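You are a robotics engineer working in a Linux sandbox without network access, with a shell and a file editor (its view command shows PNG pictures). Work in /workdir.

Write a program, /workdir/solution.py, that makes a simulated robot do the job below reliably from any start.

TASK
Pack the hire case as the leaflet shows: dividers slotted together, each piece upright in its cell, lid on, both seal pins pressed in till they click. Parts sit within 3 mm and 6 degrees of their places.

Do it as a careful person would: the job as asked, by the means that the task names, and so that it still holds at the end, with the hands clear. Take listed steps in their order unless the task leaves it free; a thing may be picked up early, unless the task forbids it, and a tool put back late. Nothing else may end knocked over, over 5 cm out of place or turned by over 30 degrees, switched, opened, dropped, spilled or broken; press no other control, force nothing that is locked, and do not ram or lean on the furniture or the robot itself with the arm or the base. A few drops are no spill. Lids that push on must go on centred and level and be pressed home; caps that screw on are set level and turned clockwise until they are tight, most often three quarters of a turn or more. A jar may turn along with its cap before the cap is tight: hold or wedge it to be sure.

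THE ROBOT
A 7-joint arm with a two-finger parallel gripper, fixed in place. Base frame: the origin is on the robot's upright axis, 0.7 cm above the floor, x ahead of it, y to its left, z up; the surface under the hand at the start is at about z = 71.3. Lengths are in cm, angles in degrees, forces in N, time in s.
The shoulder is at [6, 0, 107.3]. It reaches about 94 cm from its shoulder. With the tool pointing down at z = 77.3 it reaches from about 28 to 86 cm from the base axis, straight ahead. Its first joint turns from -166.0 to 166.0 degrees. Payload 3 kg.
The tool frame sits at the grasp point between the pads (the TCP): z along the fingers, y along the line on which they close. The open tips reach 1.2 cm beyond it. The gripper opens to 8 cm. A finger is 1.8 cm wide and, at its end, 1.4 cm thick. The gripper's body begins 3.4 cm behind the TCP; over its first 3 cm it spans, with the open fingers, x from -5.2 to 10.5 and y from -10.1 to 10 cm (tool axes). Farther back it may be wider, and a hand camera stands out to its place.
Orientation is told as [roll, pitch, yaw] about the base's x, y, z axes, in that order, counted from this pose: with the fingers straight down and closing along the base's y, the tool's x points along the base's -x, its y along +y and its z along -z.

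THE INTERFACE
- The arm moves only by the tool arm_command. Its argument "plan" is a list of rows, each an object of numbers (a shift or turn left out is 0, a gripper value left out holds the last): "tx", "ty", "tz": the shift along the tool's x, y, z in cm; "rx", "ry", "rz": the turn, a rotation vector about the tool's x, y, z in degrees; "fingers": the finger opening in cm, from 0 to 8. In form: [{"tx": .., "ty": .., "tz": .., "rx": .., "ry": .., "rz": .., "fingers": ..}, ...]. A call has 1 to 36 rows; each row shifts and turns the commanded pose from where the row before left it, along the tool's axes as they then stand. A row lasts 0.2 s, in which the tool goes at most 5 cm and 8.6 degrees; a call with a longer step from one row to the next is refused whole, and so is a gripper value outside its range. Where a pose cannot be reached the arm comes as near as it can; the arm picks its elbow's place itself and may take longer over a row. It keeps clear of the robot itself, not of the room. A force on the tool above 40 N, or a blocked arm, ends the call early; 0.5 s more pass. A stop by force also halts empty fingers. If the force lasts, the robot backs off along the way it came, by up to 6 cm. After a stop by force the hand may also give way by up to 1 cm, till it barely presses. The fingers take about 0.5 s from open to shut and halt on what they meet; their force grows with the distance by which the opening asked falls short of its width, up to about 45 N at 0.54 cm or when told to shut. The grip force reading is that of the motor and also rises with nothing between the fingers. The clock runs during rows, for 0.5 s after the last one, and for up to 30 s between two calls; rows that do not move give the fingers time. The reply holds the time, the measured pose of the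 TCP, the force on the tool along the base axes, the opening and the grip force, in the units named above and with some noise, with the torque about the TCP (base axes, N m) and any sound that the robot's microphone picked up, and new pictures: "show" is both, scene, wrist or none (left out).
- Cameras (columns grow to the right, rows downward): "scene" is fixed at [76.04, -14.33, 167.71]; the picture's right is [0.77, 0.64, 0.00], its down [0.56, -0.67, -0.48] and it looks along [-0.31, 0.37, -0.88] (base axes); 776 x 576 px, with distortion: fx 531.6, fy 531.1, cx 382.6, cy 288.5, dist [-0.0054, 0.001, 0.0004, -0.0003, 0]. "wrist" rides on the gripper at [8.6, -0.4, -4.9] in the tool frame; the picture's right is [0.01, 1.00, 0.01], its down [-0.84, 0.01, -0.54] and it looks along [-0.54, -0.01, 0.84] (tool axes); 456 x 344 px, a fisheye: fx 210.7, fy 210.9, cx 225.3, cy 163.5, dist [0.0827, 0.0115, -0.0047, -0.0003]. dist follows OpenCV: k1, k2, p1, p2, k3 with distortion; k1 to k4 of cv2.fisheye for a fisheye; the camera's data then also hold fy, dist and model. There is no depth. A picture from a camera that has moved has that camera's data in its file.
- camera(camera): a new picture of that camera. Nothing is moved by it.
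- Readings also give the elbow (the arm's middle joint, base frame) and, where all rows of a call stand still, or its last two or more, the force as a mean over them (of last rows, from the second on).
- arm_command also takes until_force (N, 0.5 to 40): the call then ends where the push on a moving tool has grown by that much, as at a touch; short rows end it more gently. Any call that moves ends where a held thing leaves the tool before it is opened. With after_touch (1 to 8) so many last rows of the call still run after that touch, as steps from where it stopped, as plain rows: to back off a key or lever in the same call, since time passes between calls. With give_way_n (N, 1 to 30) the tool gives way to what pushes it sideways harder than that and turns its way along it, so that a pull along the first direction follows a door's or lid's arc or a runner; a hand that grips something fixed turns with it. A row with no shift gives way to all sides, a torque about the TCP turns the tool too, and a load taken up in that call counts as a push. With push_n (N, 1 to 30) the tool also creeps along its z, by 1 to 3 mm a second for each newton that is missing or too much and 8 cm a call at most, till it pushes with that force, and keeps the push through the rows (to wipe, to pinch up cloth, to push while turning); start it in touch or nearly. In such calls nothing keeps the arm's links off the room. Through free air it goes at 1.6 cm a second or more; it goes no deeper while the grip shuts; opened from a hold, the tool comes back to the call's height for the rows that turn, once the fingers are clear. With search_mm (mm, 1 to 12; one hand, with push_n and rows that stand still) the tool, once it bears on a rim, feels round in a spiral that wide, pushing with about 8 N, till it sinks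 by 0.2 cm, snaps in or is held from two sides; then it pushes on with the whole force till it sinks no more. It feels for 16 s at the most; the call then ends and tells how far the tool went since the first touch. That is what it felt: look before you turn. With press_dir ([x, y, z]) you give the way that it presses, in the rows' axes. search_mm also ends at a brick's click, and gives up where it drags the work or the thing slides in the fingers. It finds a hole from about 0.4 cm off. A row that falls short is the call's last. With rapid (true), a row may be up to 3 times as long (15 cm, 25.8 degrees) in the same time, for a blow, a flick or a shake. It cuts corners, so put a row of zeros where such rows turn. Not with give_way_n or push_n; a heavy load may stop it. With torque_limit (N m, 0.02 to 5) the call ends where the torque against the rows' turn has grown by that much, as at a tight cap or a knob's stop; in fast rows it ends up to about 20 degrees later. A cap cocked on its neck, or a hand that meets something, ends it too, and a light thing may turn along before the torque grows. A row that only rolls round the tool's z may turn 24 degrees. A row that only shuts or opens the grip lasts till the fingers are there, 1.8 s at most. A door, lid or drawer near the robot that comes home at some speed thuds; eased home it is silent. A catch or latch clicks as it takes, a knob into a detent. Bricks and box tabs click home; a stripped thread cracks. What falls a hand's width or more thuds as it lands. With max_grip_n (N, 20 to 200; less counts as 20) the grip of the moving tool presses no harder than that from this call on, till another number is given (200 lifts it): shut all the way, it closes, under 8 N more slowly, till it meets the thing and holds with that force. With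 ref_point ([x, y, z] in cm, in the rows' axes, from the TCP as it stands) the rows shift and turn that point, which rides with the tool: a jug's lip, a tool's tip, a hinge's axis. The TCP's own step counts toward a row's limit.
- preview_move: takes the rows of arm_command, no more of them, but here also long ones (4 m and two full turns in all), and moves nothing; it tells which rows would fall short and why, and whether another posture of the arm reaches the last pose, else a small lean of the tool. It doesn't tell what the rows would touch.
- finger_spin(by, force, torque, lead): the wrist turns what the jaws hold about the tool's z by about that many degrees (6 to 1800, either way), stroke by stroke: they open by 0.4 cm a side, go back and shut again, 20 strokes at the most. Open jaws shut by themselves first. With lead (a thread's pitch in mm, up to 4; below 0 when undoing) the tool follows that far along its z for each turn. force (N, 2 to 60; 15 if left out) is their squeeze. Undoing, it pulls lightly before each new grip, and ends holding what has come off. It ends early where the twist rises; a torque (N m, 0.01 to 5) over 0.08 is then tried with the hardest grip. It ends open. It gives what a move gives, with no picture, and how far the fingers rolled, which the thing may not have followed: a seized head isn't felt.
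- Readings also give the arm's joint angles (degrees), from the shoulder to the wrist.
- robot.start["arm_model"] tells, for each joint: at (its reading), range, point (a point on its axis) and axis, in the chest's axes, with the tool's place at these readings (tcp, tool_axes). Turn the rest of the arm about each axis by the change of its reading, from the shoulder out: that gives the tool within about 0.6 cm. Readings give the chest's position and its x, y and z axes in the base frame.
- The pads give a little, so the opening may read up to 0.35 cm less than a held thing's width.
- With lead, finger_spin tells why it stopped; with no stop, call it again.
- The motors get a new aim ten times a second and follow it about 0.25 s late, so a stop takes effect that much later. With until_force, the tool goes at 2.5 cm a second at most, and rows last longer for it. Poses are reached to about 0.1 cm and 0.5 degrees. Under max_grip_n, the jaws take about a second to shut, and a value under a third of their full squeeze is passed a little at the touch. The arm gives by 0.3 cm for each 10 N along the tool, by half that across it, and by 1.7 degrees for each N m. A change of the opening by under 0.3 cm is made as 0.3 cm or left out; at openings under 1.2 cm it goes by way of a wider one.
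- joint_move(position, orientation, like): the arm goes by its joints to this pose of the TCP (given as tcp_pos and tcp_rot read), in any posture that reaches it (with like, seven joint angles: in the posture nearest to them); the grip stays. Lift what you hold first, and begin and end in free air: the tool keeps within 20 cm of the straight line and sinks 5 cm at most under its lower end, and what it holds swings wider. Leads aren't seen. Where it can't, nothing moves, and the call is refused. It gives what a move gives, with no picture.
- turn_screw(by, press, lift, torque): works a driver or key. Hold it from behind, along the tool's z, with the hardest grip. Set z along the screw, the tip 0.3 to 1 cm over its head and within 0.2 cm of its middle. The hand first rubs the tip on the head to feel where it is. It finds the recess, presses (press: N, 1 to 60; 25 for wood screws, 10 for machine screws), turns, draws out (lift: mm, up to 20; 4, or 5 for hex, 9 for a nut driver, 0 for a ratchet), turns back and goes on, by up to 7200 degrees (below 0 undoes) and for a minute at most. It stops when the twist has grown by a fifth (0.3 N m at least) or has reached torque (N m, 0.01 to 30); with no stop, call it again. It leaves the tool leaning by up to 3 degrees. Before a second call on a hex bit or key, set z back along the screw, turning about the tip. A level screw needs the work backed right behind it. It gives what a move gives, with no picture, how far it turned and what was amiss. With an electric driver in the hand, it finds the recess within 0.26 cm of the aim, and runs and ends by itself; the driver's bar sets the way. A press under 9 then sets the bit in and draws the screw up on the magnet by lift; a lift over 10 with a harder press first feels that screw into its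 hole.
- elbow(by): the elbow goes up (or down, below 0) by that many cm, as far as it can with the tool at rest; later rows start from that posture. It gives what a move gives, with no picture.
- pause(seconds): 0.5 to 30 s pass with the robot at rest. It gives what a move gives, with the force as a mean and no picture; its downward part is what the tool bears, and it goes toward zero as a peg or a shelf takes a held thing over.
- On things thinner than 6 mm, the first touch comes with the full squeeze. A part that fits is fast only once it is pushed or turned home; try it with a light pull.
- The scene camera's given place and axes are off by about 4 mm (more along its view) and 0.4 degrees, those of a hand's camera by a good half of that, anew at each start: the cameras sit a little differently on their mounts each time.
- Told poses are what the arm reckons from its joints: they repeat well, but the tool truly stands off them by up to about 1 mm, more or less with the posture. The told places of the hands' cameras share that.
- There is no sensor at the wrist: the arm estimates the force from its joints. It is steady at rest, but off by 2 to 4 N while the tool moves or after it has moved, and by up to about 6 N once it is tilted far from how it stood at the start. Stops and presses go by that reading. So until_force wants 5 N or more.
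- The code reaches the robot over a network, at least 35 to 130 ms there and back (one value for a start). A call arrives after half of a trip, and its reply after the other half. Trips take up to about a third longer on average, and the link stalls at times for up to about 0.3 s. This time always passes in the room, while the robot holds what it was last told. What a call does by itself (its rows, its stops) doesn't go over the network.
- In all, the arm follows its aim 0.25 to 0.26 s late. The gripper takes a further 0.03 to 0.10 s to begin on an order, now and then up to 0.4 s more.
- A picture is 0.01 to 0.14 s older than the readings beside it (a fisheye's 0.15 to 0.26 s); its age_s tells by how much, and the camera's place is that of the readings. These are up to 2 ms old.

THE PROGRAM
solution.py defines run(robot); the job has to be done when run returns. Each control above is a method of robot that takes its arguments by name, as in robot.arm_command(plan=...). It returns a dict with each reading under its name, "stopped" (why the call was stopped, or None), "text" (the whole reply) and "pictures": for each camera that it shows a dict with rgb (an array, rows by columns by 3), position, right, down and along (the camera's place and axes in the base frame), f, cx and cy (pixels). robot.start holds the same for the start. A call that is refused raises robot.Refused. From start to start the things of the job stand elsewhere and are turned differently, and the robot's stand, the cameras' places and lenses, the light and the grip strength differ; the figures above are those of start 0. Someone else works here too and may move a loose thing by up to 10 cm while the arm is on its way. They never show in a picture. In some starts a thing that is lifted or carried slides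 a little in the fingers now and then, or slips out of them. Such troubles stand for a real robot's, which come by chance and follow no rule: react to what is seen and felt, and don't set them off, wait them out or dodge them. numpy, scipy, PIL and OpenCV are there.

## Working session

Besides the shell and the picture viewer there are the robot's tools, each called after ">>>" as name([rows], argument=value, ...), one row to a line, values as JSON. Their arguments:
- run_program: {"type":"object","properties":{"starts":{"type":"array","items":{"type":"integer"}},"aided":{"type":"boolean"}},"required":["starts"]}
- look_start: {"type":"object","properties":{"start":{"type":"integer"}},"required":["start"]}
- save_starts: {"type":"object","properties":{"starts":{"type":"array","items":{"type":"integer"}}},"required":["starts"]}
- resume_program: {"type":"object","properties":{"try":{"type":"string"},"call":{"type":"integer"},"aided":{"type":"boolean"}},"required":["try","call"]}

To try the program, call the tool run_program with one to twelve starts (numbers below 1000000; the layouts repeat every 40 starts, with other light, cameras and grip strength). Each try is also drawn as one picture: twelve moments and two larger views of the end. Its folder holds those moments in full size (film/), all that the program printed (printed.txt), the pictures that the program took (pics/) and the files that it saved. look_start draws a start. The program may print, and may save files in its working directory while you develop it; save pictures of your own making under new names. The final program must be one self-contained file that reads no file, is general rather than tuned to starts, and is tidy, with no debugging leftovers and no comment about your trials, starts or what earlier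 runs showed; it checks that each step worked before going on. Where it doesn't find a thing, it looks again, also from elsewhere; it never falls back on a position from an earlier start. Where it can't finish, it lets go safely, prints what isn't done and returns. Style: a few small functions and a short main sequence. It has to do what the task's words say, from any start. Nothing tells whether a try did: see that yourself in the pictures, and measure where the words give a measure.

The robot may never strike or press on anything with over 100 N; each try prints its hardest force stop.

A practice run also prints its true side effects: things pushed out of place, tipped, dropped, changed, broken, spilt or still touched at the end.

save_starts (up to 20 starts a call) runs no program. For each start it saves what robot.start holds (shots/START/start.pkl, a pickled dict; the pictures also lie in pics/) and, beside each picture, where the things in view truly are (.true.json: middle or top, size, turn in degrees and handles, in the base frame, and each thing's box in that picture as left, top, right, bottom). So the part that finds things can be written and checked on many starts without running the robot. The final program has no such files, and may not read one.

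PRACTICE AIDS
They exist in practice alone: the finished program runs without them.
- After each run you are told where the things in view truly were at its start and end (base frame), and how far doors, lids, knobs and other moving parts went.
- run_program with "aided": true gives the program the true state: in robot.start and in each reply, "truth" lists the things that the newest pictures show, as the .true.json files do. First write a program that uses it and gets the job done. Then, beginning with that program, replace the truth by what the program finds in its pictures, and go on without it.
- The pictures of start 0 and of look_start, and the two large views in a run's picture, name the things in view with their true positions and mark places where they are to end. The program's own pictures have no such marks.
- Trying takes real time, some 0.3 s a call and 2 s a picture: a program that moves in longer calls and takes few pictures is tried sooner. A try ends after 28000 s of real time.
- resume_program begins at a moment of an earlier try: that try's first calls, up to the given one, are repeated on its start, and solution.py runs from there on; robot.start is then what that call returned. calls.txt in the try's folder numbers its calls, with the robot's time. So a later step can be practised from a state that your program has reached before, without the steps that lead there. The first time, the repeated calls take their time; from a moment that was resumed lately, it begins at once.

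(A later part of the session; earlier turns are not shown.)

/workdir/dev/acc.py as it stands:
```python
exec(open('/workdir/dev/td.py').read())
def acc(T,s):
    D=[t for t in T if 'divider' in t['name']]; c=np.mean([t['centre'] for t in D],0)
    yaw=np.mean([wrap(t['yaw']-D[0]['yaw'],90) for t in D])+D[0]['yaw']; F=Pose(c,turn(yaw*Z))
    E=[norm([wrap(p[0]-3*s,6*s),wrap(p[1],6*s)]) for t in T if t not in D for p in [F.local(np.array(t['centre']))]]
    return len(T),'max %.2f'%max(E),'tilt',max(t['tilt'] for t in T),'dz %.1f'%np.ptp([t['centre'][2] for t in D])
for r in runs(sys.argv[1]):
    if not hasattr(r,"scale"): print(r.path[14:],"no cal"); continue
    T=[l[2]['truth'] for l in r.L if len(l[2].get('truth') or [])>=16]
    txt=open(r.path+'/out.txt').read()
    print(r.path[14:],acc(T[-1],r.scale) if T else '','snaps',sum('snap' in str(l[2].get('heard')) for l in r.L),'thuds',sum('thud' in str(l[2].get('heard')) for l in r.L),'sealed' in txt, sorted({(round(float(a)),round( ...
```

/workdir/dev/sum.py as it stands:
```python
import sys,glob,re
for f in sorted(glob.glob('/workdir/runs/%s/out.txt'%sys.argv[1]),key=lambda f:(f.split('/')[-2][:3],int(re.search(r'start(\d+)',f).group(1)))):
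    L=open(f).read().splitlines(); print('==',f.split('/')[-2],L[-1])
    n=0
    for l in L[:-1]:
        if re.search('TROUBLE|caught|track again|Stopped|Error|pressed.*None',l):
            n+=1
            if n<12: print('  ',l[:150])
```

>>> run_program(starts=[164,165,166,167,168,169,170,171,172,173,174,175], aided=true)

```text
start 164: the program ran to its end; ended at 1706 s after 628 calls; force stops 0; side effects: none; picture: runs/066_start164/film.png
truly, at the start (base frame, cm): long divider middle [16.2, 61.5, 74.4], turned 137.0 degrees; long divider middle [18.7, 63.7, 74.4], turned 136.0 degrees; short divider middle [11.7, 56.4, 74.4], turned 136.0 degrees; short divider middle [13.5, 58.2, 74.4], turned 136.0 degrees; short divider middle [15.4, 58.9, 74.4], turned 136.0 degrees; shot glass middle [57.9, 13.0, 75.4], turned 19.0 degrees; shot glass middle [62.8, 6.5, 74.9], turned 54.0 degrees; shot glass middle [68.1, 31.7, 75.4], turned -29.0 degrees; shot glass middle [54.9, 61.0, 74.9], turned 2.0 degrees; votive glass middle [45.6, 23.6, 75.3], turned 108.0 degrees; votive glass middle [58.4, 26.9, 75.3], turned 11.0 degrees; votive glass middle [80.1, 36.8, 75.1], turned -59.0 degrees; votive glass middle [77.3, 21.0, 74.8], turned -164.0 degrees; sauce pot middle [51.6, 18.7, 75.3], turned 84.0 degrees; sauce pot middle [43.1, 32.4, 75.3], turned -112.0 degrees; sauce pot middle [63.8, 38.1, 75.3], turned -45.0 degrees
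truly, at the end (base frame, cm): long divider middle [44.6, 47.4, 74.8], turned 137.0 degrees; long divider middle [48.6, 51.6, 74.8], turned 137.0 degrees; short divider middle [46.6, 49.5, 74.8], turned 46.0 degrees; short divider middle [42.4, 53.5, 74.8], turned 47.0 degrees; short divider middle [50.9, 45.5, 74.8], turned 46.0 degrees; shot glass middle [52.7, 51.6, 75.8], turned 36.0 degrees; shot glass middle [40.4, 47.1, 75.8], turned 101.0 degrees; shot glass middle [48.4, 55.8, 75.8], turned -12.0 degrees; shot glass middle [44.8, 43.2, 75.8], turned 20.0 degrees; votive glass middle [48.7, 47.5, 75.7], turned 116.0 degrees; votive glass middle [40.2, 55.5, 75.7], turned 24.0 degrees; votive glass middle [53.0, 43.4, 75.7], turned -154.0 degrees; votive glass middle [44.3, 51.5, 75.7], turned -133.0 degrees; sauce pot middle [36.3, 51.1, 75.6], turned 114.0 degrees; sauce pot middle [57.0, 47.7, 75.6], turned -110.0 degrees; sauce pot middle [48.9, 39.2, 75.6], turned -43.0 degrees
cpu 74 calls 629 pics 281

start 165: the program ran to its end; ended at 1527 s after 605 calls; force stops 0; side effects: none; picture: runs/066_start165/film.png
truly, at the start (base frame, cm): long divider middle [17.5, 59.8, 74.5], turned 136.0 degrees; long divider middle [19.3, 61.7, 74.5], turned 136.0 degrees; short divider middle [13.8, 52.0, 74.5], turned 130.0 degrees; short divider middle [13.9, 56.0, 74.5], turned -50.0 degrees; short divider middle [14.9, 59.2, 74.5], turned 133.0 degrees; shot glass middle [63.1, 34.7, 75.6], turned -172.0 degrees; shot glass middle [41.4, 25.1, 75.6], turned 41.0 degrees; shot glass middle [69.4, 42.7, 75.6], turned -135.0 degrees; shot glass middle [77.9, 17.7, 75.0], turned 139.0 degrees; votive glass middle [28.9, 36.2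, 75.5], turned 45.0 degrees; votive glass middle [65.9, 24.5, 75.5], turned -29.0 degrees; votive glass middle [74.3, 36.5, 75.5], turned 157.0 degrees; votive glass middle [84.1, 28.1, 75.5], turned -85.0 degrees; sauce pot middle [66.0, 9.1, 75.4], turned 144.0 degrees; sauce pot middle [68.8, 17.6, 75.4], turned -39.0 degrees; sauce pot middle [74.3, 23.1, 75.4], turned 67.0 degrees
truly, at the end (base frame, cm): long divider middle [45.7, 44.6, 74.9], turned 136.0 degrees; long divider middle [49.9, 49.0, 74.9], turned 136.0 degrees; short divider middle [52.2, 42.7, 74.9], turned 46.0 degrees; short divider middle [43.5, 50.9, 74.9], turned -134.0 degrees; short divider middle [47.8, 46.7, 74.9], turned 46.0 degrees; shot glass middle [41.5, 44.5, 75.9], turned -156.0 degrees; shot glass middle [54.1, 48.9, 75.9], turned 58.0 degrees; shot glass middle [49.8, 53.3, 75.9], turned -118.0 degrees; shot glass middle [45.9, 40.2, 75.9], turned 145.0 degrees; votive glass middle [45.6, 48.9, 75.8], turned 28.0 degrees; votive glass middle [50.0, 44.8, 75.8], turned -59.0 degrees; votive glass middle [41.3, 53.0, 75.8], turned 173.0 degrees; votive glass middle [54.4, 40.5, 75.8], turned -54.0 degrees; sauce pot middle [37.1, 48.5, 75.8], turned -95.0 degrees; sauce pot middle [45.5, 57.4, 75.8], turned -11.0 degrees; sauce pot middle [50.2, 36.3, 75.8], turned -30.0 degrees
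cpu 80 calls 606 pics 200

start 166: the program ran to its end; ended at 1455 s after 572 calls; force stops 1, the hardest at 129 N; side effects: none; picture: runs/066_start166/film.png
truly, at the start (base frame, cm): long divider middle [7.5, 49.3, 74.0], turned 138.0 degrees; long divider middle [9.3, 51.3, 74.0], turned 138.0 degrees; short divider middle [0.7, 43.0, 74.0], turned 137.0 degrees; short divider middle [3.9, 45.3, 74.0], turned 138.0 degrees; short divider middle [5.7, 47.3, 74.0], turned 138.0 degrees; shot glass middle [41.4, 4.0, 74.8], turned -110.0 degrees; shot glass middle [55.4, 5.9, 75.1], turned -141.0 degrees; shot glass middle [70.3, 21.8, 75.1], turned 105.0 degrees; shot glass middle [58.5, 30.4, 75.1], turned 174.0 degrees; votive glass middle [59.6, -3.6, 74.7], turned 58.0 degrees; votive glass middle [29.3, 19.8, 75.0], turned 11.0 degrees; votive glass middle [68.7, 10.3, 75.0], turned -4.0 degrees; votive glass middle [36.9, 13.7, 75.0], turned 72.0 degrees; sauce pot middle [70.1, 28.9, 74.6], turned -170.0 degrees; sauce pot middle [48.2, -1.7, 74.7], turned 64.0 degrees; sauce pot middle [54.9, 21.9, 74.9], turned -122.0 degrees
truly, at the end (base frame, cm): long divider middle [37.0, 35.1, 74.4], turned 138.0 degrees; long divider middle [41.1, 39.7, 74.4], turned 138.0 degrees; short divider middle [43.7, 33.3, 74.4], turned 48.0 degrees; short divider middle [39.0, 37.4, 74.4], turned 48.0 degrees; short divider middle [34.4, 41.6, 74.4], turned 48.0 degrees; shot glass middle [37.2, 30.8, 75.5], turned -48.0 degrees; shot glass middle [32.7, 34.9, 75.5], turned -93.0 degrees; shot glass middle [45.4, 40.0, 75.5], turned 138.0 degrees; shot glass middle [40.8, 44.1, 75.5], turned -167.0 degrees; votive glass middle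 [41.3, 35.4, 75.4], turned -180.0 degrees; votive glass middle [45.9, 31.3, 75.4], turned 14.0 degrees; votive glass middle [36.8, 39.5, 75.4], turned 59.0 degrees; votive glass middle [32.0, 43.5, 75.4], turned 90.0 degrees; sauce pot middle [27.9, 38.9, 75.3], turned -153.0 degrees; sauce pot middle [50.1, 35.9, 75.3], turned 116.0 degrees; sauce pot middle [41.8, 26.7, 75.3], turned -88.0 degrees
cpu 73 calls 573 pics 189

start 167: the program ran to its end; ended at 1366 s after 539 calls; force stops 0; side effects: none; picture: runs/066_start167/film.png
truly, at the start (base frame, cm): long divider middle [21.1, 47.0, 73.7], turned 131.0 degrees; long divider middle [24.5, 47.5, 73.7], turned 138.0 degrees; short divider middle [14.5, 42.6, 73.7], turned 131.0 degrees; short divider middle [17.2, 43.6, 73.7], turned 131.0 degrees; short divider middle [17.8, 46.3, 73.7], turned 135.0 degrees; shot glass middle [58.9, -9.1, 74.8], turned 27.0 degrees; shot glass middle [39.0, 14.4, 74.8], turned -95.0 degrees; shot glass middle [63.7, 17.3, 74.8], turned -55.0 degrees; shot glass middle [73.6, 27.5, 74.5], turned -119.0 degrees; votive glass middle [69.5, 4.0, 74.7], turned -163.0 degrees; votive glass middle [82.8, 9.4, 74.7], turned -173.0 degrees; votive glass middle [50.1, 5.1, 74.7], turned -59.0 degrees; votive glass middle [76.9, 5.5, 74.7], turned -146.0 degrees; sauce pot middle [59.0, 6.7, 74.6], turned 38.0 degrees; sauce pot middle [71.3, -5.6, 74.3], turned 39.0 degrees; sauce pot middle [73.5, 16.2, 74.6], turned -69.0 degrees
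truly, at the end (base frame, cm): long divider middle [52.5, 33.7, 74.1], turned 132.0 degrees; long divider middle [48.0, 29.7, 74.1], turned 132.0 degrees; short divider middle [50.2, 31.7, 74.1], turned 42.0 degrees; short divider middle [46.3, 36.2, 74.1], turned 41.0 degrees; short divider middle [54.3, 27.2, 74.1], turned 42.0 degrees; shot glass middle [52.7, 37.9, 75.2], turned 83.0 degrees; shot glass middle [56.8, 33.5, 75.2], turned -84.0 degrees; shot glass middle [43.6, 29.9, 75.2], turned -28.0 degrees; shot glass middle [47.7, 25.4, 75.2], turned -93.0 degrees; votive glass middle [44.1, 38.5, 75.1], turned -121.0 degrees; votive glass middle [56.2, 25.0, 75.1], turned -131.0 degrees; votive glass middle [52.2, 29.5, 75.1], turned -17.0 degrees; votive glass middle [48.2, 34.0, 75.1], turned -105.0 degrees; sauce pot middle [48.7, 42.6, 75.0], turned 80.0 degrees; sauce pot middle [51.7, 20.8, 75.0], turned 155.0 degrees; sauce pot middle [39.7, 34.5, 75.0], turned -43.0 degrees
cpu 61 calls 540 pics 171

start 168: the program ran to its end; ended at 1303 s after 531 calls; force stops 0; side effects: none; picture: runs/066_start168/film.png
truly, at the start (base frame, cm): long divider middle [16.3, 61.4, 75.1], turned 141.0 degrees; long divider middle [17.9, 63.3, 75.1], turned 141.0 degrees; short divider middle [11.6, 55.5, 75.1], turned 141.0 degrees; short divider middle [13.2, 57.4, 75.1], turned 141.0 degrees; short divider middle [14.7, 59.4, 75.1], turned 141.0 degrees; shot glass middle [82.0, 41.5, 75.9], turned 156.0 degrees; shot glass middle [57.2, 36.5, 76.2], turned -169.0 degrees; shot glass middle [52.5, 30.8, 76.2], turned 18.0 degrees; shot glass middle [65.8, 44.2, 76.2], turned -33.0 degrees; votive glass middle [56.5, 19.2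, 76.1], turned -96.0 degrees; votive glass middle [72.8, 17.0, 75.5], turned -58.0 degrees; votive glass middle [72.7, 34.1, 76.1], turned -106.0 degrees; votive glass middle [87.0, 35.1, 75.5], turned -166.0 degrees; sauce pot middle [65.9, 9.4, 75.4], turned -100.0 degrees; sauce pot middle [61.3, 29.3, 76.0], turned 73.0 degrees; sauce pot middle [74.9, 28.0, 76.0], turned 35.0 degrees
truly, at the end (base frame, cm): long divider middle [44.5, 49.6, 75.5], turned 142.0 degrees; long divider middle [48.0, 54.1, 75.5], turned 142.0 degrees; short divider middle [46.3, 51.8, 75.5], turned 52.0 degrees; short divider middle [41.8, 55.4, 75.5], turned 52.0 degrees; short divider middle [50.8, 48.3, 75.5], turned 52.0 degrees; shot glass middle [45.0, 45.6, 76.5], turned 59.0 degrees; shot glass middle [52.2, 54.6, 76.5], turned -147.0 degrees; shot glass middle [47.5, 58.2, 76.5], turned 40.0 degrees; shot glass middle [40.4, 49.1, 76.5], turned -17.0 degrees; votive glass middle [48.5, 50.0, 76.4], turned -60.0 degrees; votive glass middle [39.5, 57.2, 76.4], turned -21.0 degrees; votive glass middle [44.0, 53.6, 76.4], turned -84.0 degrees; votive glass middle [53.0, 46.4, 76.4], turned 117.0 degrees; sauce pot middle [56.7, 51.0, 76.4], turned -60.0 degrees; sauce pot middle [42.9, 61.8, 76.4], turned 95.0 degrees; sauce pot middle [35.8, 52.6, 76.4], turned 75.0 degrees
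cpu 54 calls 532 pics 153

start 169: the program ran to its end; ended at 1365 s after 547 calls; force stops 0; side effects: none; picture: runs/066_start169/film.png
truly, at the start (base frame, cm): long divider middle [25.8, 57.1, 73.7], turned 139.0 degrees; long divider middle [27.5, 59.0, 73.7], turned 139.0 degrees; short divider middle [19.2, 51.5, 73.7], turned -29.0 degrees; short divider middle [22.4, 53.2, 73.7], turned 139.0 degrees; short divider middle [23.3, 56.7, 73.7], turned 136.0 degrees; shot glass middle [67.1, 14.7, 74.8], turned -169.0 degrees; shot glass middle [80.5, 24.1, 74.8], turned 109.0 degrees; shot glass middle [61.0, 10.8, 74.5], turned 131.0 degrees; shot glass middle [66.7, 55.4, 74.5], turned 122.0 degrees; votive glass middle [71.7, 9.2, 74.7], turned 46.0 degrees; votive glass middle [73.9, 37.7, 74.7], turned 61.0 degrees; votive glass middle [54.7, 16.4, 74.4], turned 41.0 degrees; votive glass middle [71.4, 24.3, 74.7], turned 158.0 degrees; sauce pot middle [53.5, 27.9, 74.6], turned 167.0 degrees; sauce pot middle [45.2, 35.9, 74.6], turned -49.0 degrees; sauce pot middle [85.5, 15.4, 74.0], turned -51.0 degrees
truly, at the end (base frame, cm): long divider middle [54.3, 43.6, 74.1], turned 139.0 degrees; long divider middle [58.1, 48.1, 74.1], turned 139.0 degrees; short divider middle [56.2, 45.9, 74.1], turned -131.0 degrees; short divider middle [60.6, 42.0, 74.1], turned 49.0 degrees; short divider middle [51.8, 49.8, 74.1], turned 49.0 degrees; shot glass middle [50.1, 43.4, 75.2], turned -164.0 degrees; shot glass middle [57.9, 52.3, 75.2], turned 143.0 degrees; shot glass middle [62.4, 48.3, 75.2], turned 164.0 degrees; shot glass middle [54.5, 39.6, 75.2], turned 36.0 degrees; votive glass middle [62.9, 40.1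, 75.1], turned 51.0 degrees; votive glass middle [49.5, 51.7, 75.1], turned 80.0 degrees; votive glass middle [58.4, 43.9, 75.1], turned 60.0 degrees; votive glass middle [53.9, 47.8, 75.1], turned -168.0 degrees; sauce pot middle [53.4, 56.1, 75.0], turned -174.0 degrees; sauce pot middle [66.8, 44.5, 75.0], turned -46.0 degrees; sauce pot middle [59.0, 35.6, 75.0], turned -2.0 degrees
cpu 57 calls 548 pics 161

start 170: the program ran to its end; ended at 1622 s after 626 calls; force stops 0; side effects: none; picture: runs/066_start170/film.png
truly, at the start (base frame, cm): long divider middle [20.4, 48.9, 74.0], turned 138.0 degrees; long divider middle [21.3, 50.5, 74.0], turned 138.0 degrees; short divider middle [14.2, 42.5, 74.0], turned 138.0 degrees; short divider middle [16.0, 44.5, 74.0], turned 138.0 degrees; short divider middle [17.7, 46.5, 74.0], turned 138.0 degrees; shot glass middle [66.5, 10.1, 75.1], turned 67.0 degrees; shot glass middle [62.6, 16.4, 75.1], turned 167.0 degrees; shot glass middle [83.8, 19.6, 75.1], turned -19.0 degrees; shot glass middle [60.3, 48.4, 74.8], turned -98.0 degrees; votive glass middle [52.8, 7.8, 75.0], turned -138.0 degrees; votive glass middle [65.8, 1.4, 75.0], turned 179.0 degrees; votive glass middle [73.2, 8.2, 75.0], turned -58.0 degrees; votive glass middle [68.3, 22.4, 75.0], turned 57.0 degrees; sauce pot middle [69.5, -2.5, 74.9], turned 162.0 degrees; sauce pot middle [81.8, 6.9, 74.7], turned -53.0 degrees; sauce pot middle [76.0, 33.3, 74.7], turned -26.0 degrees
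truly, at the end (base frame, cm): long divider middle [49.0, 34.3, 74.4], turned 138.0 degrees; long divider middle [53.1, 38.9, 74.4], turned 138.0 degrees; short divider middle [51.1, 36.6, 74.4], turned 48.0 degrees; short divider middle [46.5, 40.7, 74.4], turned 48.0 degrees; short divider middle [55.7, 32.5, 74.4], turned 49.0 degrees; shot glass middle [44.7, 34.1, 75.5], turned 100.0 degrees; shot glass middle [57.5, 39.2, 75.5], turned -175.0 degrees; shot glass middle [49.3, 29.9, 75.5], turned 15.0 degrees; shot glass middle [52.9, 43.3, 75.5], turned -95.0 degrees; votive glass middle [44.1, 42.7, 75.4], turned -19.0 degrees; votive glass middle [53.4, 34.6, 75.4], turned 167.0 degrees; votive glass middle [48.7, 38.6, 75.4], turned 5.0 degrees; votive glass middle [57.9, 30.5, 75.4], turned 117.0 degrees; sauce pot middle [48.3, 47.3, 75.3], turned -154.0 degrees; sauce pot middle [53.9, 25.7, 75.3], turned 41.0 degrees; sauce pot middle [40.1, 38.1, 75.3], turned -11.0 degrees
cpu 89 calls 627 pics 196

start 171: the program ran to its end; ended at 1357 s after 518 calls; force stops 0; side effects: none; picture: runs/066_start171/film.png
truly, at the start (base frame, cm): long divider middle [0.0, 69.1, 75.4], turned 130.0 degrees; long divider middle [2.4, 70.2, 75.4], turned 136.0 degrees; short divider middle [-6.9, 62.9, 75.4], turned 135.0 degrees; short divider middle [-3.1, 64.4, 75.4], turned -38.0 degrees; short divider middle [-1.3, 66.3, 75.4], turned 136.0 degrees; shot glass middle [7.3, 48.5, 76.5], turned -28.0 degrees; shot glass middle [26.4, 32.4, 76.5], turned -114.0 degrees; shot glass middle [58.6, 21.9, 76.2], turned 69.0 degrees; shot glass middle [64.7, 35.5, 76.5], turned -144.0 degrees; votive glass middle [33.8, 28.2, 76.4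], turned -80.0 degrees; votive glass middle [48.2, 44.1, 76.4], turned -127.0 degrees; votive glass middle [50.2, 19.9, 76.4], turned -112.0 degrees; votive glass middle [59.7, 31.8, 76.4], turned 85.0 degrees; sauce pot middle [53.7, 47.4, 76.3], turned 31.0 degrees; sauce pot middle [41.1, 14.2, 76.1], turned 24.0 degrees; sauce pot middle [62.3, 42.6, 76.3], turned 14.0 degrees
truly, at the end (base frame, cm): long divider middle [33.5, 57.2, 75.8], turned 137.0 degrees; long divider middle [29.3, 52.8, 75.8], turned 137.0 degrees; short divider middle [31.5, 55.0, 75.8], turned 47.0 degrees; short divider middle [27.0, 59.2, 75.8], turned -133.0 degrees; short divider middle [35.9, 50.8, 75.8], turned 47.0 degrees; shot glass middle [37.9, 57.2, 76.9], turned -71.0 degrees; shot glass middle [25.0, 52.5, 76.9], turned -127.0 degrees; shot glass middle [29.4, 48.4, 76.9], turned -169.0 degrees; shot glass middle [33.4, 61.6, 76.9], turned -127.0 degrees; votive glass middle [24.7, 61.3, 76.8], turned -78.0 degrees; votive glass middle [38.2, 48.7, 76.8], turned -111.0 degrees; votive glass middle [33.7, 52.9, 76.8], turned -95.0 degrees; votive glass middle [29.2, 57.1, 76.8], turned 101.0 degrees; sauce pot middle [28.9, 65.7, 76.7], turned 32.0 degrees; sauce pot middle [33.9, 44.0, 76.7], turned 56.0 degrees; sauce pot middle [20.5, 56.8, 76.7], turned 31.0 degrees
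cpu 58 calls 519 pics 167

start 172: the program ran to its end; ended at 1730 s after 647 calls; force stops 0; side effects: none; picture: runs/066_start172/film.png
truly, at the start (base frame, cm): long divider middle [30.5, 53.8, 73.7], turned 132.0 degrees; long divider middle [32.5, 54.8, 73.7], turned 129.0 degrees; short divider middle [23.9, 49.9, 73.7], turned -52.0 degrees; short divider middle [26.6, 50.3, 73.7], turned 132.0 degrees; short divider middle [29.0, 50.9, 73.7], turned 129.0 degrees; shot glass middle [88.0, 28.9, 74.6], turned -138.0 degrees; shot glass middle [77.0, 5.5, 74.8], turned 114.0 degrees; shot glass middle [89.7, 20.3, 74.8], turned -114.0 degrees; shot glass middle [81.8, 15.6, 74.8], turned 160.0 degrees; votive glass middle [85.7, 9.1, 74.7], turned -144.0 degrees; votive glass middle [43.5, 27.1, 74.7], turned 25.0 degrees; votive glass middle [70.5, 12.1, 74.7], turned -149.0 degrees; votive glass middle [72.8, 22.8, 74.7], turned 110.0 degrees; sauce pot middle [53.4, 15.4, 74.6], turned -5.0 degrees; sauce pot middle [65.8, 7.1, 74.6], turned -76.0 degrees; sauce pot middle [62.5, 13.1, 74.6], turned 150.0 degrees
truly, at the end (base frame, cm): long divider middle [62.3, 40.3, 74.1], turned 133.0 degrees; long divider middle [57.8, 36.1, 74.1], turned 133.0 degrees; short divider middle [60.1, 38.2, 74.1], turned -137.0 degrees; short divider middle [55.9, 42.7, 74.1], turned 43.0 degrees; short divider middle [64.2, 33.7, 74.1], turned 43.0 degrees; shot glass middle [57.5, 31.8, 75.2], turned -140.0 degrees; shot glass middle [66.6, 40.0, 75.2], turned 155.0 degrees; shot glass middle [53.5, 36.2, 75.2], turned -70.0 degrees; shot glass middle [62.4, 44.7, 75.2], turned -172.0 degrees; votive glass middle [66.4,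 31.5, 75.1], turned -131.0 degrees; votive glass middle [53.8, 44.8, 75.1], turned 38.0 degrees; votive glass middle [62.2, 36.0, 75.1], turned -121.0 degrees; votive glass middle [58.1, 40.3, 75.1], turned 121.0 degrees; sauce pot middle [70.8, 35.5, 75.0], turned 20.0 degrees; sauce pot middle [61.8, 27.3, 75.0], turned -33.0 degrees; sauce pot middle [49.5, 40.7, 75.0], turned 163.0 degrees
cpu 97 calls 648 pics 222

start 173: the program ran to its end; ended at 1291 s after 527 calls; force stops 0; side effects: none; picture: runs/066_start173/film.png
truly, at the start (base frame, cm): long divider middle [12.4, 67.1, 73.5], turned 140.0 degrees; long divider middle [14.1, 69.1, 73.5], turned 140.0 degrees; short divider middle [7.5, 61.3, 73.5], turned 140.0 degrees; short divider middle [9.2, 63.2, 73.5], turned 140.0 degrees; short divider middle [10.8, 65.2, 73.5], turned 140.0 degrees; shot glass middle [60.4, 21.7, 74.6], turned -47.0 degrees; shot glass middle [32.5, 35.8, 74.3], turned 94.0 degrees; shot glass middle [45.8, 72.7, 74.3], turned -108.0 degrees; shot glass middle [54.4, 30.2, 74.6], turned 50.0 degrees; votive glass middle [68.1, 21.2, 73.9], turned -135.0 degrees; votive glass middle [76.2, 46.8, 74.2], turned 5.0 degrees; votive glass middle [66.2, 40.4, 74.5], turned 158.0 degrees; votive glass middle [58.4, 62.0, 74.2], turned 41.0 degrees; sauce pot middle [41.6, 32.0, 74.4], turned -6.0 degrees; sauce pot middle [62.1, 14.5, 73.8], turned 134.0 degrees; sauce pot middle [65.3, 56.2, 74.1], turned 90.0 degrees
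truly, at the end (base frame, cm): long divider middle [40.7, 54.1, 73.9], turned 140.0 degrees; long divider middle [44.5, 58.6, 73.9], turned 140.0 degrees; short divider middle [42.6, 56.3, 73.9], turned 50.0 degrees; short divider middle [38.2, 60.1, 73.9], turned 50.0 degrees; short divider middle [47.1, 52.6, 73.9], turned 50.0 degrees; shot glass middle [36.6, 53.7, 74.9], turned -13.0 degrees; shot glass middle [48.7, 59.0, 74.9], turned 81.0 degrees; shot glass middle [41.1, 49.8, 74.9], turned 138.0 degrees; shot glass middle [44.1, 62.6, 74.9], turned 71.0 degrees; votive glass middle [35.8, 61.9, 74.8], turned -85.0 degrees; votive glass middle [49.4, 50.7, 74.8], turned -78.0 degrees; votive glass middle [40.3, 58.2, 74.8], turned 149.0 degrees; votive glass middle [44.7, 54.4, 74.8], turned -43.0 degrees; sauce pot middle [53.1, 55.2, 74.8], turned -1.0 degrees; sauce pot middle [39.6, 66.5, 74.8], turned 168.0 degrees; sauce pot middle [45.4, 46.1, 74.8], turned -176.0 degrees
cpu 49 calls 528 pics 152

start 174: the program ran to its end; ended at 2176 s after 738 calls; force stops 0; side effects: none; picture: runs/066_start174/film.png
truly, at the start (base frame, cm): long divider middle [24.4, 43.7, 73.6], turned 130.0 degrees; long divider middle [27.1, 45.9, 73.6], turned 131.0 degrees; short divider middle [19.4, 39.3, 73.6], turned 131.0 degrees; short divider middle [22.0, 40.0, 73.6], turned 131.0 degrees; short divider middle [23.2, 42.6, 73.6], turned 131.0 degrees; shot glass middle [47.6, 14.8, 74.6], turned 76.0 degrees; shot glass middle [73.2, 18.8, 74.6], turned 20.0 degrees; shot glass middle [62.7, 12.2, 74.6], turned -101.0 degrees; shot glass middle [84.3, 14.8, 74.3], turned -23.0 degrees; votive glass middle [49.0, -0.5,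 74.3], turned 110.0 degrees; votive glass middle [58.4, 0.3, 74.5], turned 148.0 degrees; votive glass middle [46.6, 7.4, 74.5], turned -2.0 degrees; votive glass middle [73.0, 27.7, 74.3], turned 129.0 degrees; sauce pot middle [59.6, -9.1, 74.5], turned -180.0 degrees; sauce pot middle [81.3, -0.1, 74.2], turned -64.0 degrees; sauce pot middle [73.1, 5.3, 74.5], turned -67.0 degrees
truly, at the end (base frame, cm): long divider middle [55.9, 30.8, 74.0], turned 131.0 degrees; long divider middle [51.4, 26.9, 74.0], turned 131.0 degrees; short divider middle [53.7, 28.9, 74.0], turned 40.0 degrees; short divider middle [57.5, 24.4, 74.0], turned 41.0 degrees; short divider middle [49.8, 33.3, 74.0], turned 41.0 degrees; shot glass middle [47.4, 27.2, 75.0], turned 44.0 degrees; shot glass middle [56.1, 34.9, 75.0], turned 47.0 degrees; shot glass middle [60.1, 30.5, 75.0], turned -74.0 degrees; shot glass middle [51.2, 22.8, 75.0], turned 19.0 degrees; votive glass middle [51.7, 31.1, 74.9], turned 152.0 degrees; votive glass middle [47.9, 35.5, 74.9], turned -170.0 degrees; votive glass middle [55.7, 26.7, 74.9], turned 20.0 degrees; votive glass middle [59.5, 22.2, 74.9], turned 140.0 degrees; sauce pot middle [64.0, 26.0, 74.8], turned -118.0 degrees; sauce pot middle [43.5, 31.5, 74.8], turned -52.0 degrees; sauce pot middle [52.3, 39.4, 74.8], turned -26.0 degrees
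cpu 121 calls 739 pics 316

start 175: the program ran to its end; ended at 1314 s after 524 calls; force stops 0; side effects: none; picture: runs/066_start175/film.png
truly, at the start (base frame, cm): long divider middle [3.5, 57.1, 75.2], turned 138.0 degrees; long divider middle [5.3, 59.1, 75.2], turned 138.0 degrees; short divider middle [-1.9, 51.1, 75.2], turned 138.0 degrees; short divider middle [-0.1, 53.1, 75.2], turned 138.0 degrees; short divider middle [1.7, 55.1, 75.2], turned -42.0 degrees; shot glass middle [62.8, 20.9, 76.3], turned -31.0 degrees; shot glass middle [58.4, 11.4, 76.3], turned 125.0 degrees; shot glass middle [51.9, 18.6, 76.3], turned -135.0 degrees; shot glass middle [41.9, 58.3, 76.0], turned 176.0 degrees; votive glass middle [29.5, 22.0, 76.2], turned 155.0 degrees; votive glass middle [46.4, 24.1, 76.2], turned -72.0 degrees; votive glass middle [35.6, 16.8, 76.2], turned 131.0 degrees; votive glass middle [48.2, 4.2, 76.2], turned -38.0 degrees; sauce pot middle [44.0, 10.6, 76.1], turned -140.0 degrees; sauce pot middle [70.4, 21.6, 75.9], turned -143.0 degrees; sauce pot middle [64.7, 34.8, 76.1], turned -116.0 degrees
truly, at the end (base frame, cm): long divider middle [37.0, 47.3, 75.6], turned 138.0 degrees; long divider middle [32.9, 42.7, 75.6], turned 138.0 degrees; short divider middle [35.0, 45.0, 75.6], turned 48.0 degrees; short divider middle [39.5, 40.9, 75.6], turned 48.0 degrees; short divider middle [30.4, 49.1, 75.6], turned -132.0 degrees; shot glass middle [41.6, 47.5, 76.7], turned 3.0 degrees; shot glass middle [36.8, 51.6, 76.7], turned 159.0 degrees; shot glass middle [28.6, 42.4, 76.7], turned -102.0 degrees; shot glass middle [33.3, 38.3, 76.7], turned -180.0 degrees; votive glass middle [41.8,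 38.7, 76.6], turned 159.0 degrees; votive glass middle [28.2, 51.1, 76.6], turned -69.0 degrees; votive glass middle [32.7, 47.1, 76.6], turned 133.0 degrees; votive glass middle [37.3, 42.9, 76.6], turned -19.0 degrees; sauce pot middle [32.3, 55.7, 76.5], turned -109.0 degrees; sauce pot middle [37.9, 34.2, 76.5], turned -34.0 degrees; sauce pot middle [46.1, 43.5, 76.5], turned -98.0 degrees
cpu 53 calls 525 pics 152
```

```bash
cd /workdir; python3 dev/acc.py '066*'; python3 dev/sum.py '066*' | cut -c1-220 | head -60; grep -n -B8 -A6 "missed" runs/066_start166/out.txt | cut -c1-260 | head -60
```

```text
066_start164 (16, 'max 0.20', 'tilt', 0, 'dz 0.0') snaps 1 thuds 0 False [(5, 19), (11, -24)]
066_start165 (16, 'max 0.23', 'tilt', 0, 'dz 0.0') snaps 2 thuds 0 True [(-10, -13), (7, -13)]
066_start166 (16, 'max 0.20', 'tilt', 0, 'dz 0.0') snaps 2 thuds 0 True [(-17, -25), (-10, -16)]
066_start167 (16, 'max 0.14', 'tilt', 0, 'dz 0.0') snaps 2 thuds 0 True [(-19, -24), (-14, -13)]
066_start168 (16, 'max 0.15', 'tilt', 0, 'dz 0.0') snaps 2 thuds 0 True [(-9, -22), (6, -20)]
066_start169 (16, 'max 0.14', 'tilt', 0, 'dz 0.0') snaps 2 thuds 0 True [(-10, -19), (0, -21)]
066_start170 (16, 'max 0.15', 'tilt', 0, 'dz 0.0') snaps 2 thuds 0 True [(-7, -21), (10, -19)]
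066_start171 (16, 'max 0.22', 'tilt', 0, 'dz 0.0') snaps 2 thuds 0 True [(4, -26), (20, -9)]
066_start172 (16, 'max 0.19', 'tilt', 0, 'dz 0.0') snaps 2 thuds 0 True [(3, -14), (8, -23)]
066_start173 (16, 'max 0.21', 'tilt', 0, 'dz 0.0') snaps 2 thuds 0 True [(-17, -17), (23, -20)]
066_start174 (16, 'max 0.20', 'tilt', 1, 'dz 0.0') snaps 2 thuds 0 True [(-6, -22)]
066_start175 (16, 'max 0.23', 'tilt', 0, 'dz 0.0') snaps 2 thuds 0 True [(5, -21), (7, -17)]
== 066_start164 cpu 74 calls 629 pics 281
   [423]   track again [-0.01  0.01  0.  ] -0.01 0.82
   [532] TROUBLE no loose pin is to be seen
   [542] TROUBLE the hand has no room
   [566] TROUBLE no loose pin is to be seen
   [576] TROUBLE the hand has no room
   [591] TROUBLE the hand has no room
   [615] TROUBLE no loose pin is to be seen
   [625] TROUBLE the hand has no room
   [627] Stopped because the hand has no room. Not done: seal pins.
== 066_start165 cpu 80 calls 606 pics 200
   [132] TROUBLE stopped in row 4: the held thing left the tool; the commanded pose is now the measured one
   [426] TROUBLE stopped in row 7: the held thing left the tool; the commanded pose is now the measured one
== 066_start166 cpu 73 calls 573 pics 189
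   [103] TROUBLE the fingers missed
   [425] TROUBLE the fingers missed
== 066_start167 cpu 61 calls 540 pics 171
   [304] TROUBLE stopped in row 7: the held thing left the tool; the commanded pose is now the measured one
== 066_start168 cpu 54 calls 532 pics 153
== 066_start169 cpu 57 calls 548 pics 161
== 066_start170 cpu 89 calls 627 pics 196
   [218] TROUBLE stopped in row 5: the held thing left the tool; the commanded pose is now the measured one
== 066_start171 cpu 58 calls 519 pics 167
   [457] TROUBLE something is in the hand's way
== 066_start172 cpu 97 calls 648 pics 222
   [363] TROUBLE the shot glass has moved
   [382] TROUBLE the hand has no room
== 066_start173 cpu 49 calls 528 pics 152
== 066_start174 cpu 121 calls 739 pics 316
   [365] TROUBLE stopped in row 7: the held thing left the tool; the commanded pose is now the measured one
== 066_start175 cpu 53 calls 525 pics 152
13-[59] lid [-29.51   2.74  -0.16] 0 0.8 0.88
14-[64] store [-29.51   2.74  -0.16] [(23.4, -31.3, -12.1, 0.0), (17.4, -31.4, -14.7, 0.0), (17.4, -32.3, -21.3, 0.0), (17.4, -31.4, -17.4, 0.0)] 4
15-[67] divider 23.4 grasp [-1.68  0.    3.36] 1.0 relook [ 0.04 -0.06  0.  ] 0.89
16-[82]   down [-0.   -0.02  0.01] [ 0.1  -0.   -0.09] 0.31
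17-[86]   seen [-0.1  -0.   -0.04] [-0.   -0.09 -0.01] 0.96
18-[88] lid [-29.5    2.76  -0.18] 0 0.8 0.83
19-[93] store [-29.5    2.76  -0.18] [(17.4, -31.4, -14.7, 0.0), (17.4, -32.3, -21.3, 0.0), (17.4, -31.4, -17.4, 0.0)] 3
20-[96] divider 17.4 grasp [0.   0.   3.36] 1.6 relook [ 0.01 -0.06  0.  ] 1.0
21:[100]   missed 0.24 stopped in row 5: the force on the tool passed its limit at 129 N (the readings are from after the stop); the commanded pose is now the measured one [-0.2 -1.   0.8]
22:[103] TROUBLE the fingers missed
23-[106]   seen [ 0.04 -0.    1.02] [0.  2.3 0. ] 0.14
24-[113] cups [('vo', 4.5, -19.5, 0, 0.78), ('vo', 42.1, -16.8, 12, 0.73), ('vo', 14.1, -19.0, 0, 0.72), ('vo', 40.2, -0.4, 0, 0.7), ('sa', 22.2, -1.0, 0, 0.79), ('sa', 33.0, -22.1, 16, 0.78), ('sa', 32.0, -1.7, 0, 0.78), ('sa', 29.0, 13.7, 13, 0.62), ('sh', 3
25-[116] pin [ -9.55 -15.69   1.03] -46 90 0.91
26-[118] pin [-16.94 -24.77   0.43] -57 90 0.81
27-[120] lid [-29.5    2.77  -0.17] 0 0.8 0.85
28-[125] store [-29.5    2.77  -0.17] [(17.4, -31.4, -14.7, 0.0), (17.4, -31.4, -17.4, 0.0), (17.4, -32.2, -21.3, 0.0)] 3
--
80-[389]   seen [0.02 0.02] 1.0 0.97
81-[391] sauce pot [28.93 13.64 -0.17] 13 grasp [71. 51. -6. 11.] 2.6 relook [-0.02 -0.02] 0.69
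82-[395]   drawn in [-0.9  -3.49  0.6 ]
83-[403]   down [ 0.04  0.01 -0.01] [-0.05  0.12  0.29] 4.36
84-[406]   seen [-0.04  0.16] 1.0 0.97
85-[414]   down [0.01 0.05 0.02] [ 0.1  -0.   -0.06] 4.33
86-[417]   seen [ 0.02 -0.08] 1.0 0.97
87-[419] sauce pot [22.19 -0.99  0.  ] 0 grasp [54. 51.  0. -0.] 2.6 relook [-0.06 -0.08] 0.96
88:[422]   missed 1.85 None [ 0.5  0.5 -0.2]
89:[425] TROUBLE the fingers missed
90-[427]   seen [-0.51  0.63] 0.27 0.38
91-[434] cups [('sa', 29.6, -6.1, 0, 0.78)]
92-[438]   unwound [37.1, -22.8, 14.1, 141.9, 6.1, 60.3, -4.8]
93-[439] pin [ -9.5  -15.67   1.03] -46 90 0.95
94-[441] pin [-16.93 -24.75   0.43] -57 90 0.94
95-[443] sauce pot [29.56 -6.06  0.  ] 0 grasp [53. 45.  0. -0.] 2.6 relook [-0.08 -0.03] 0.96
```

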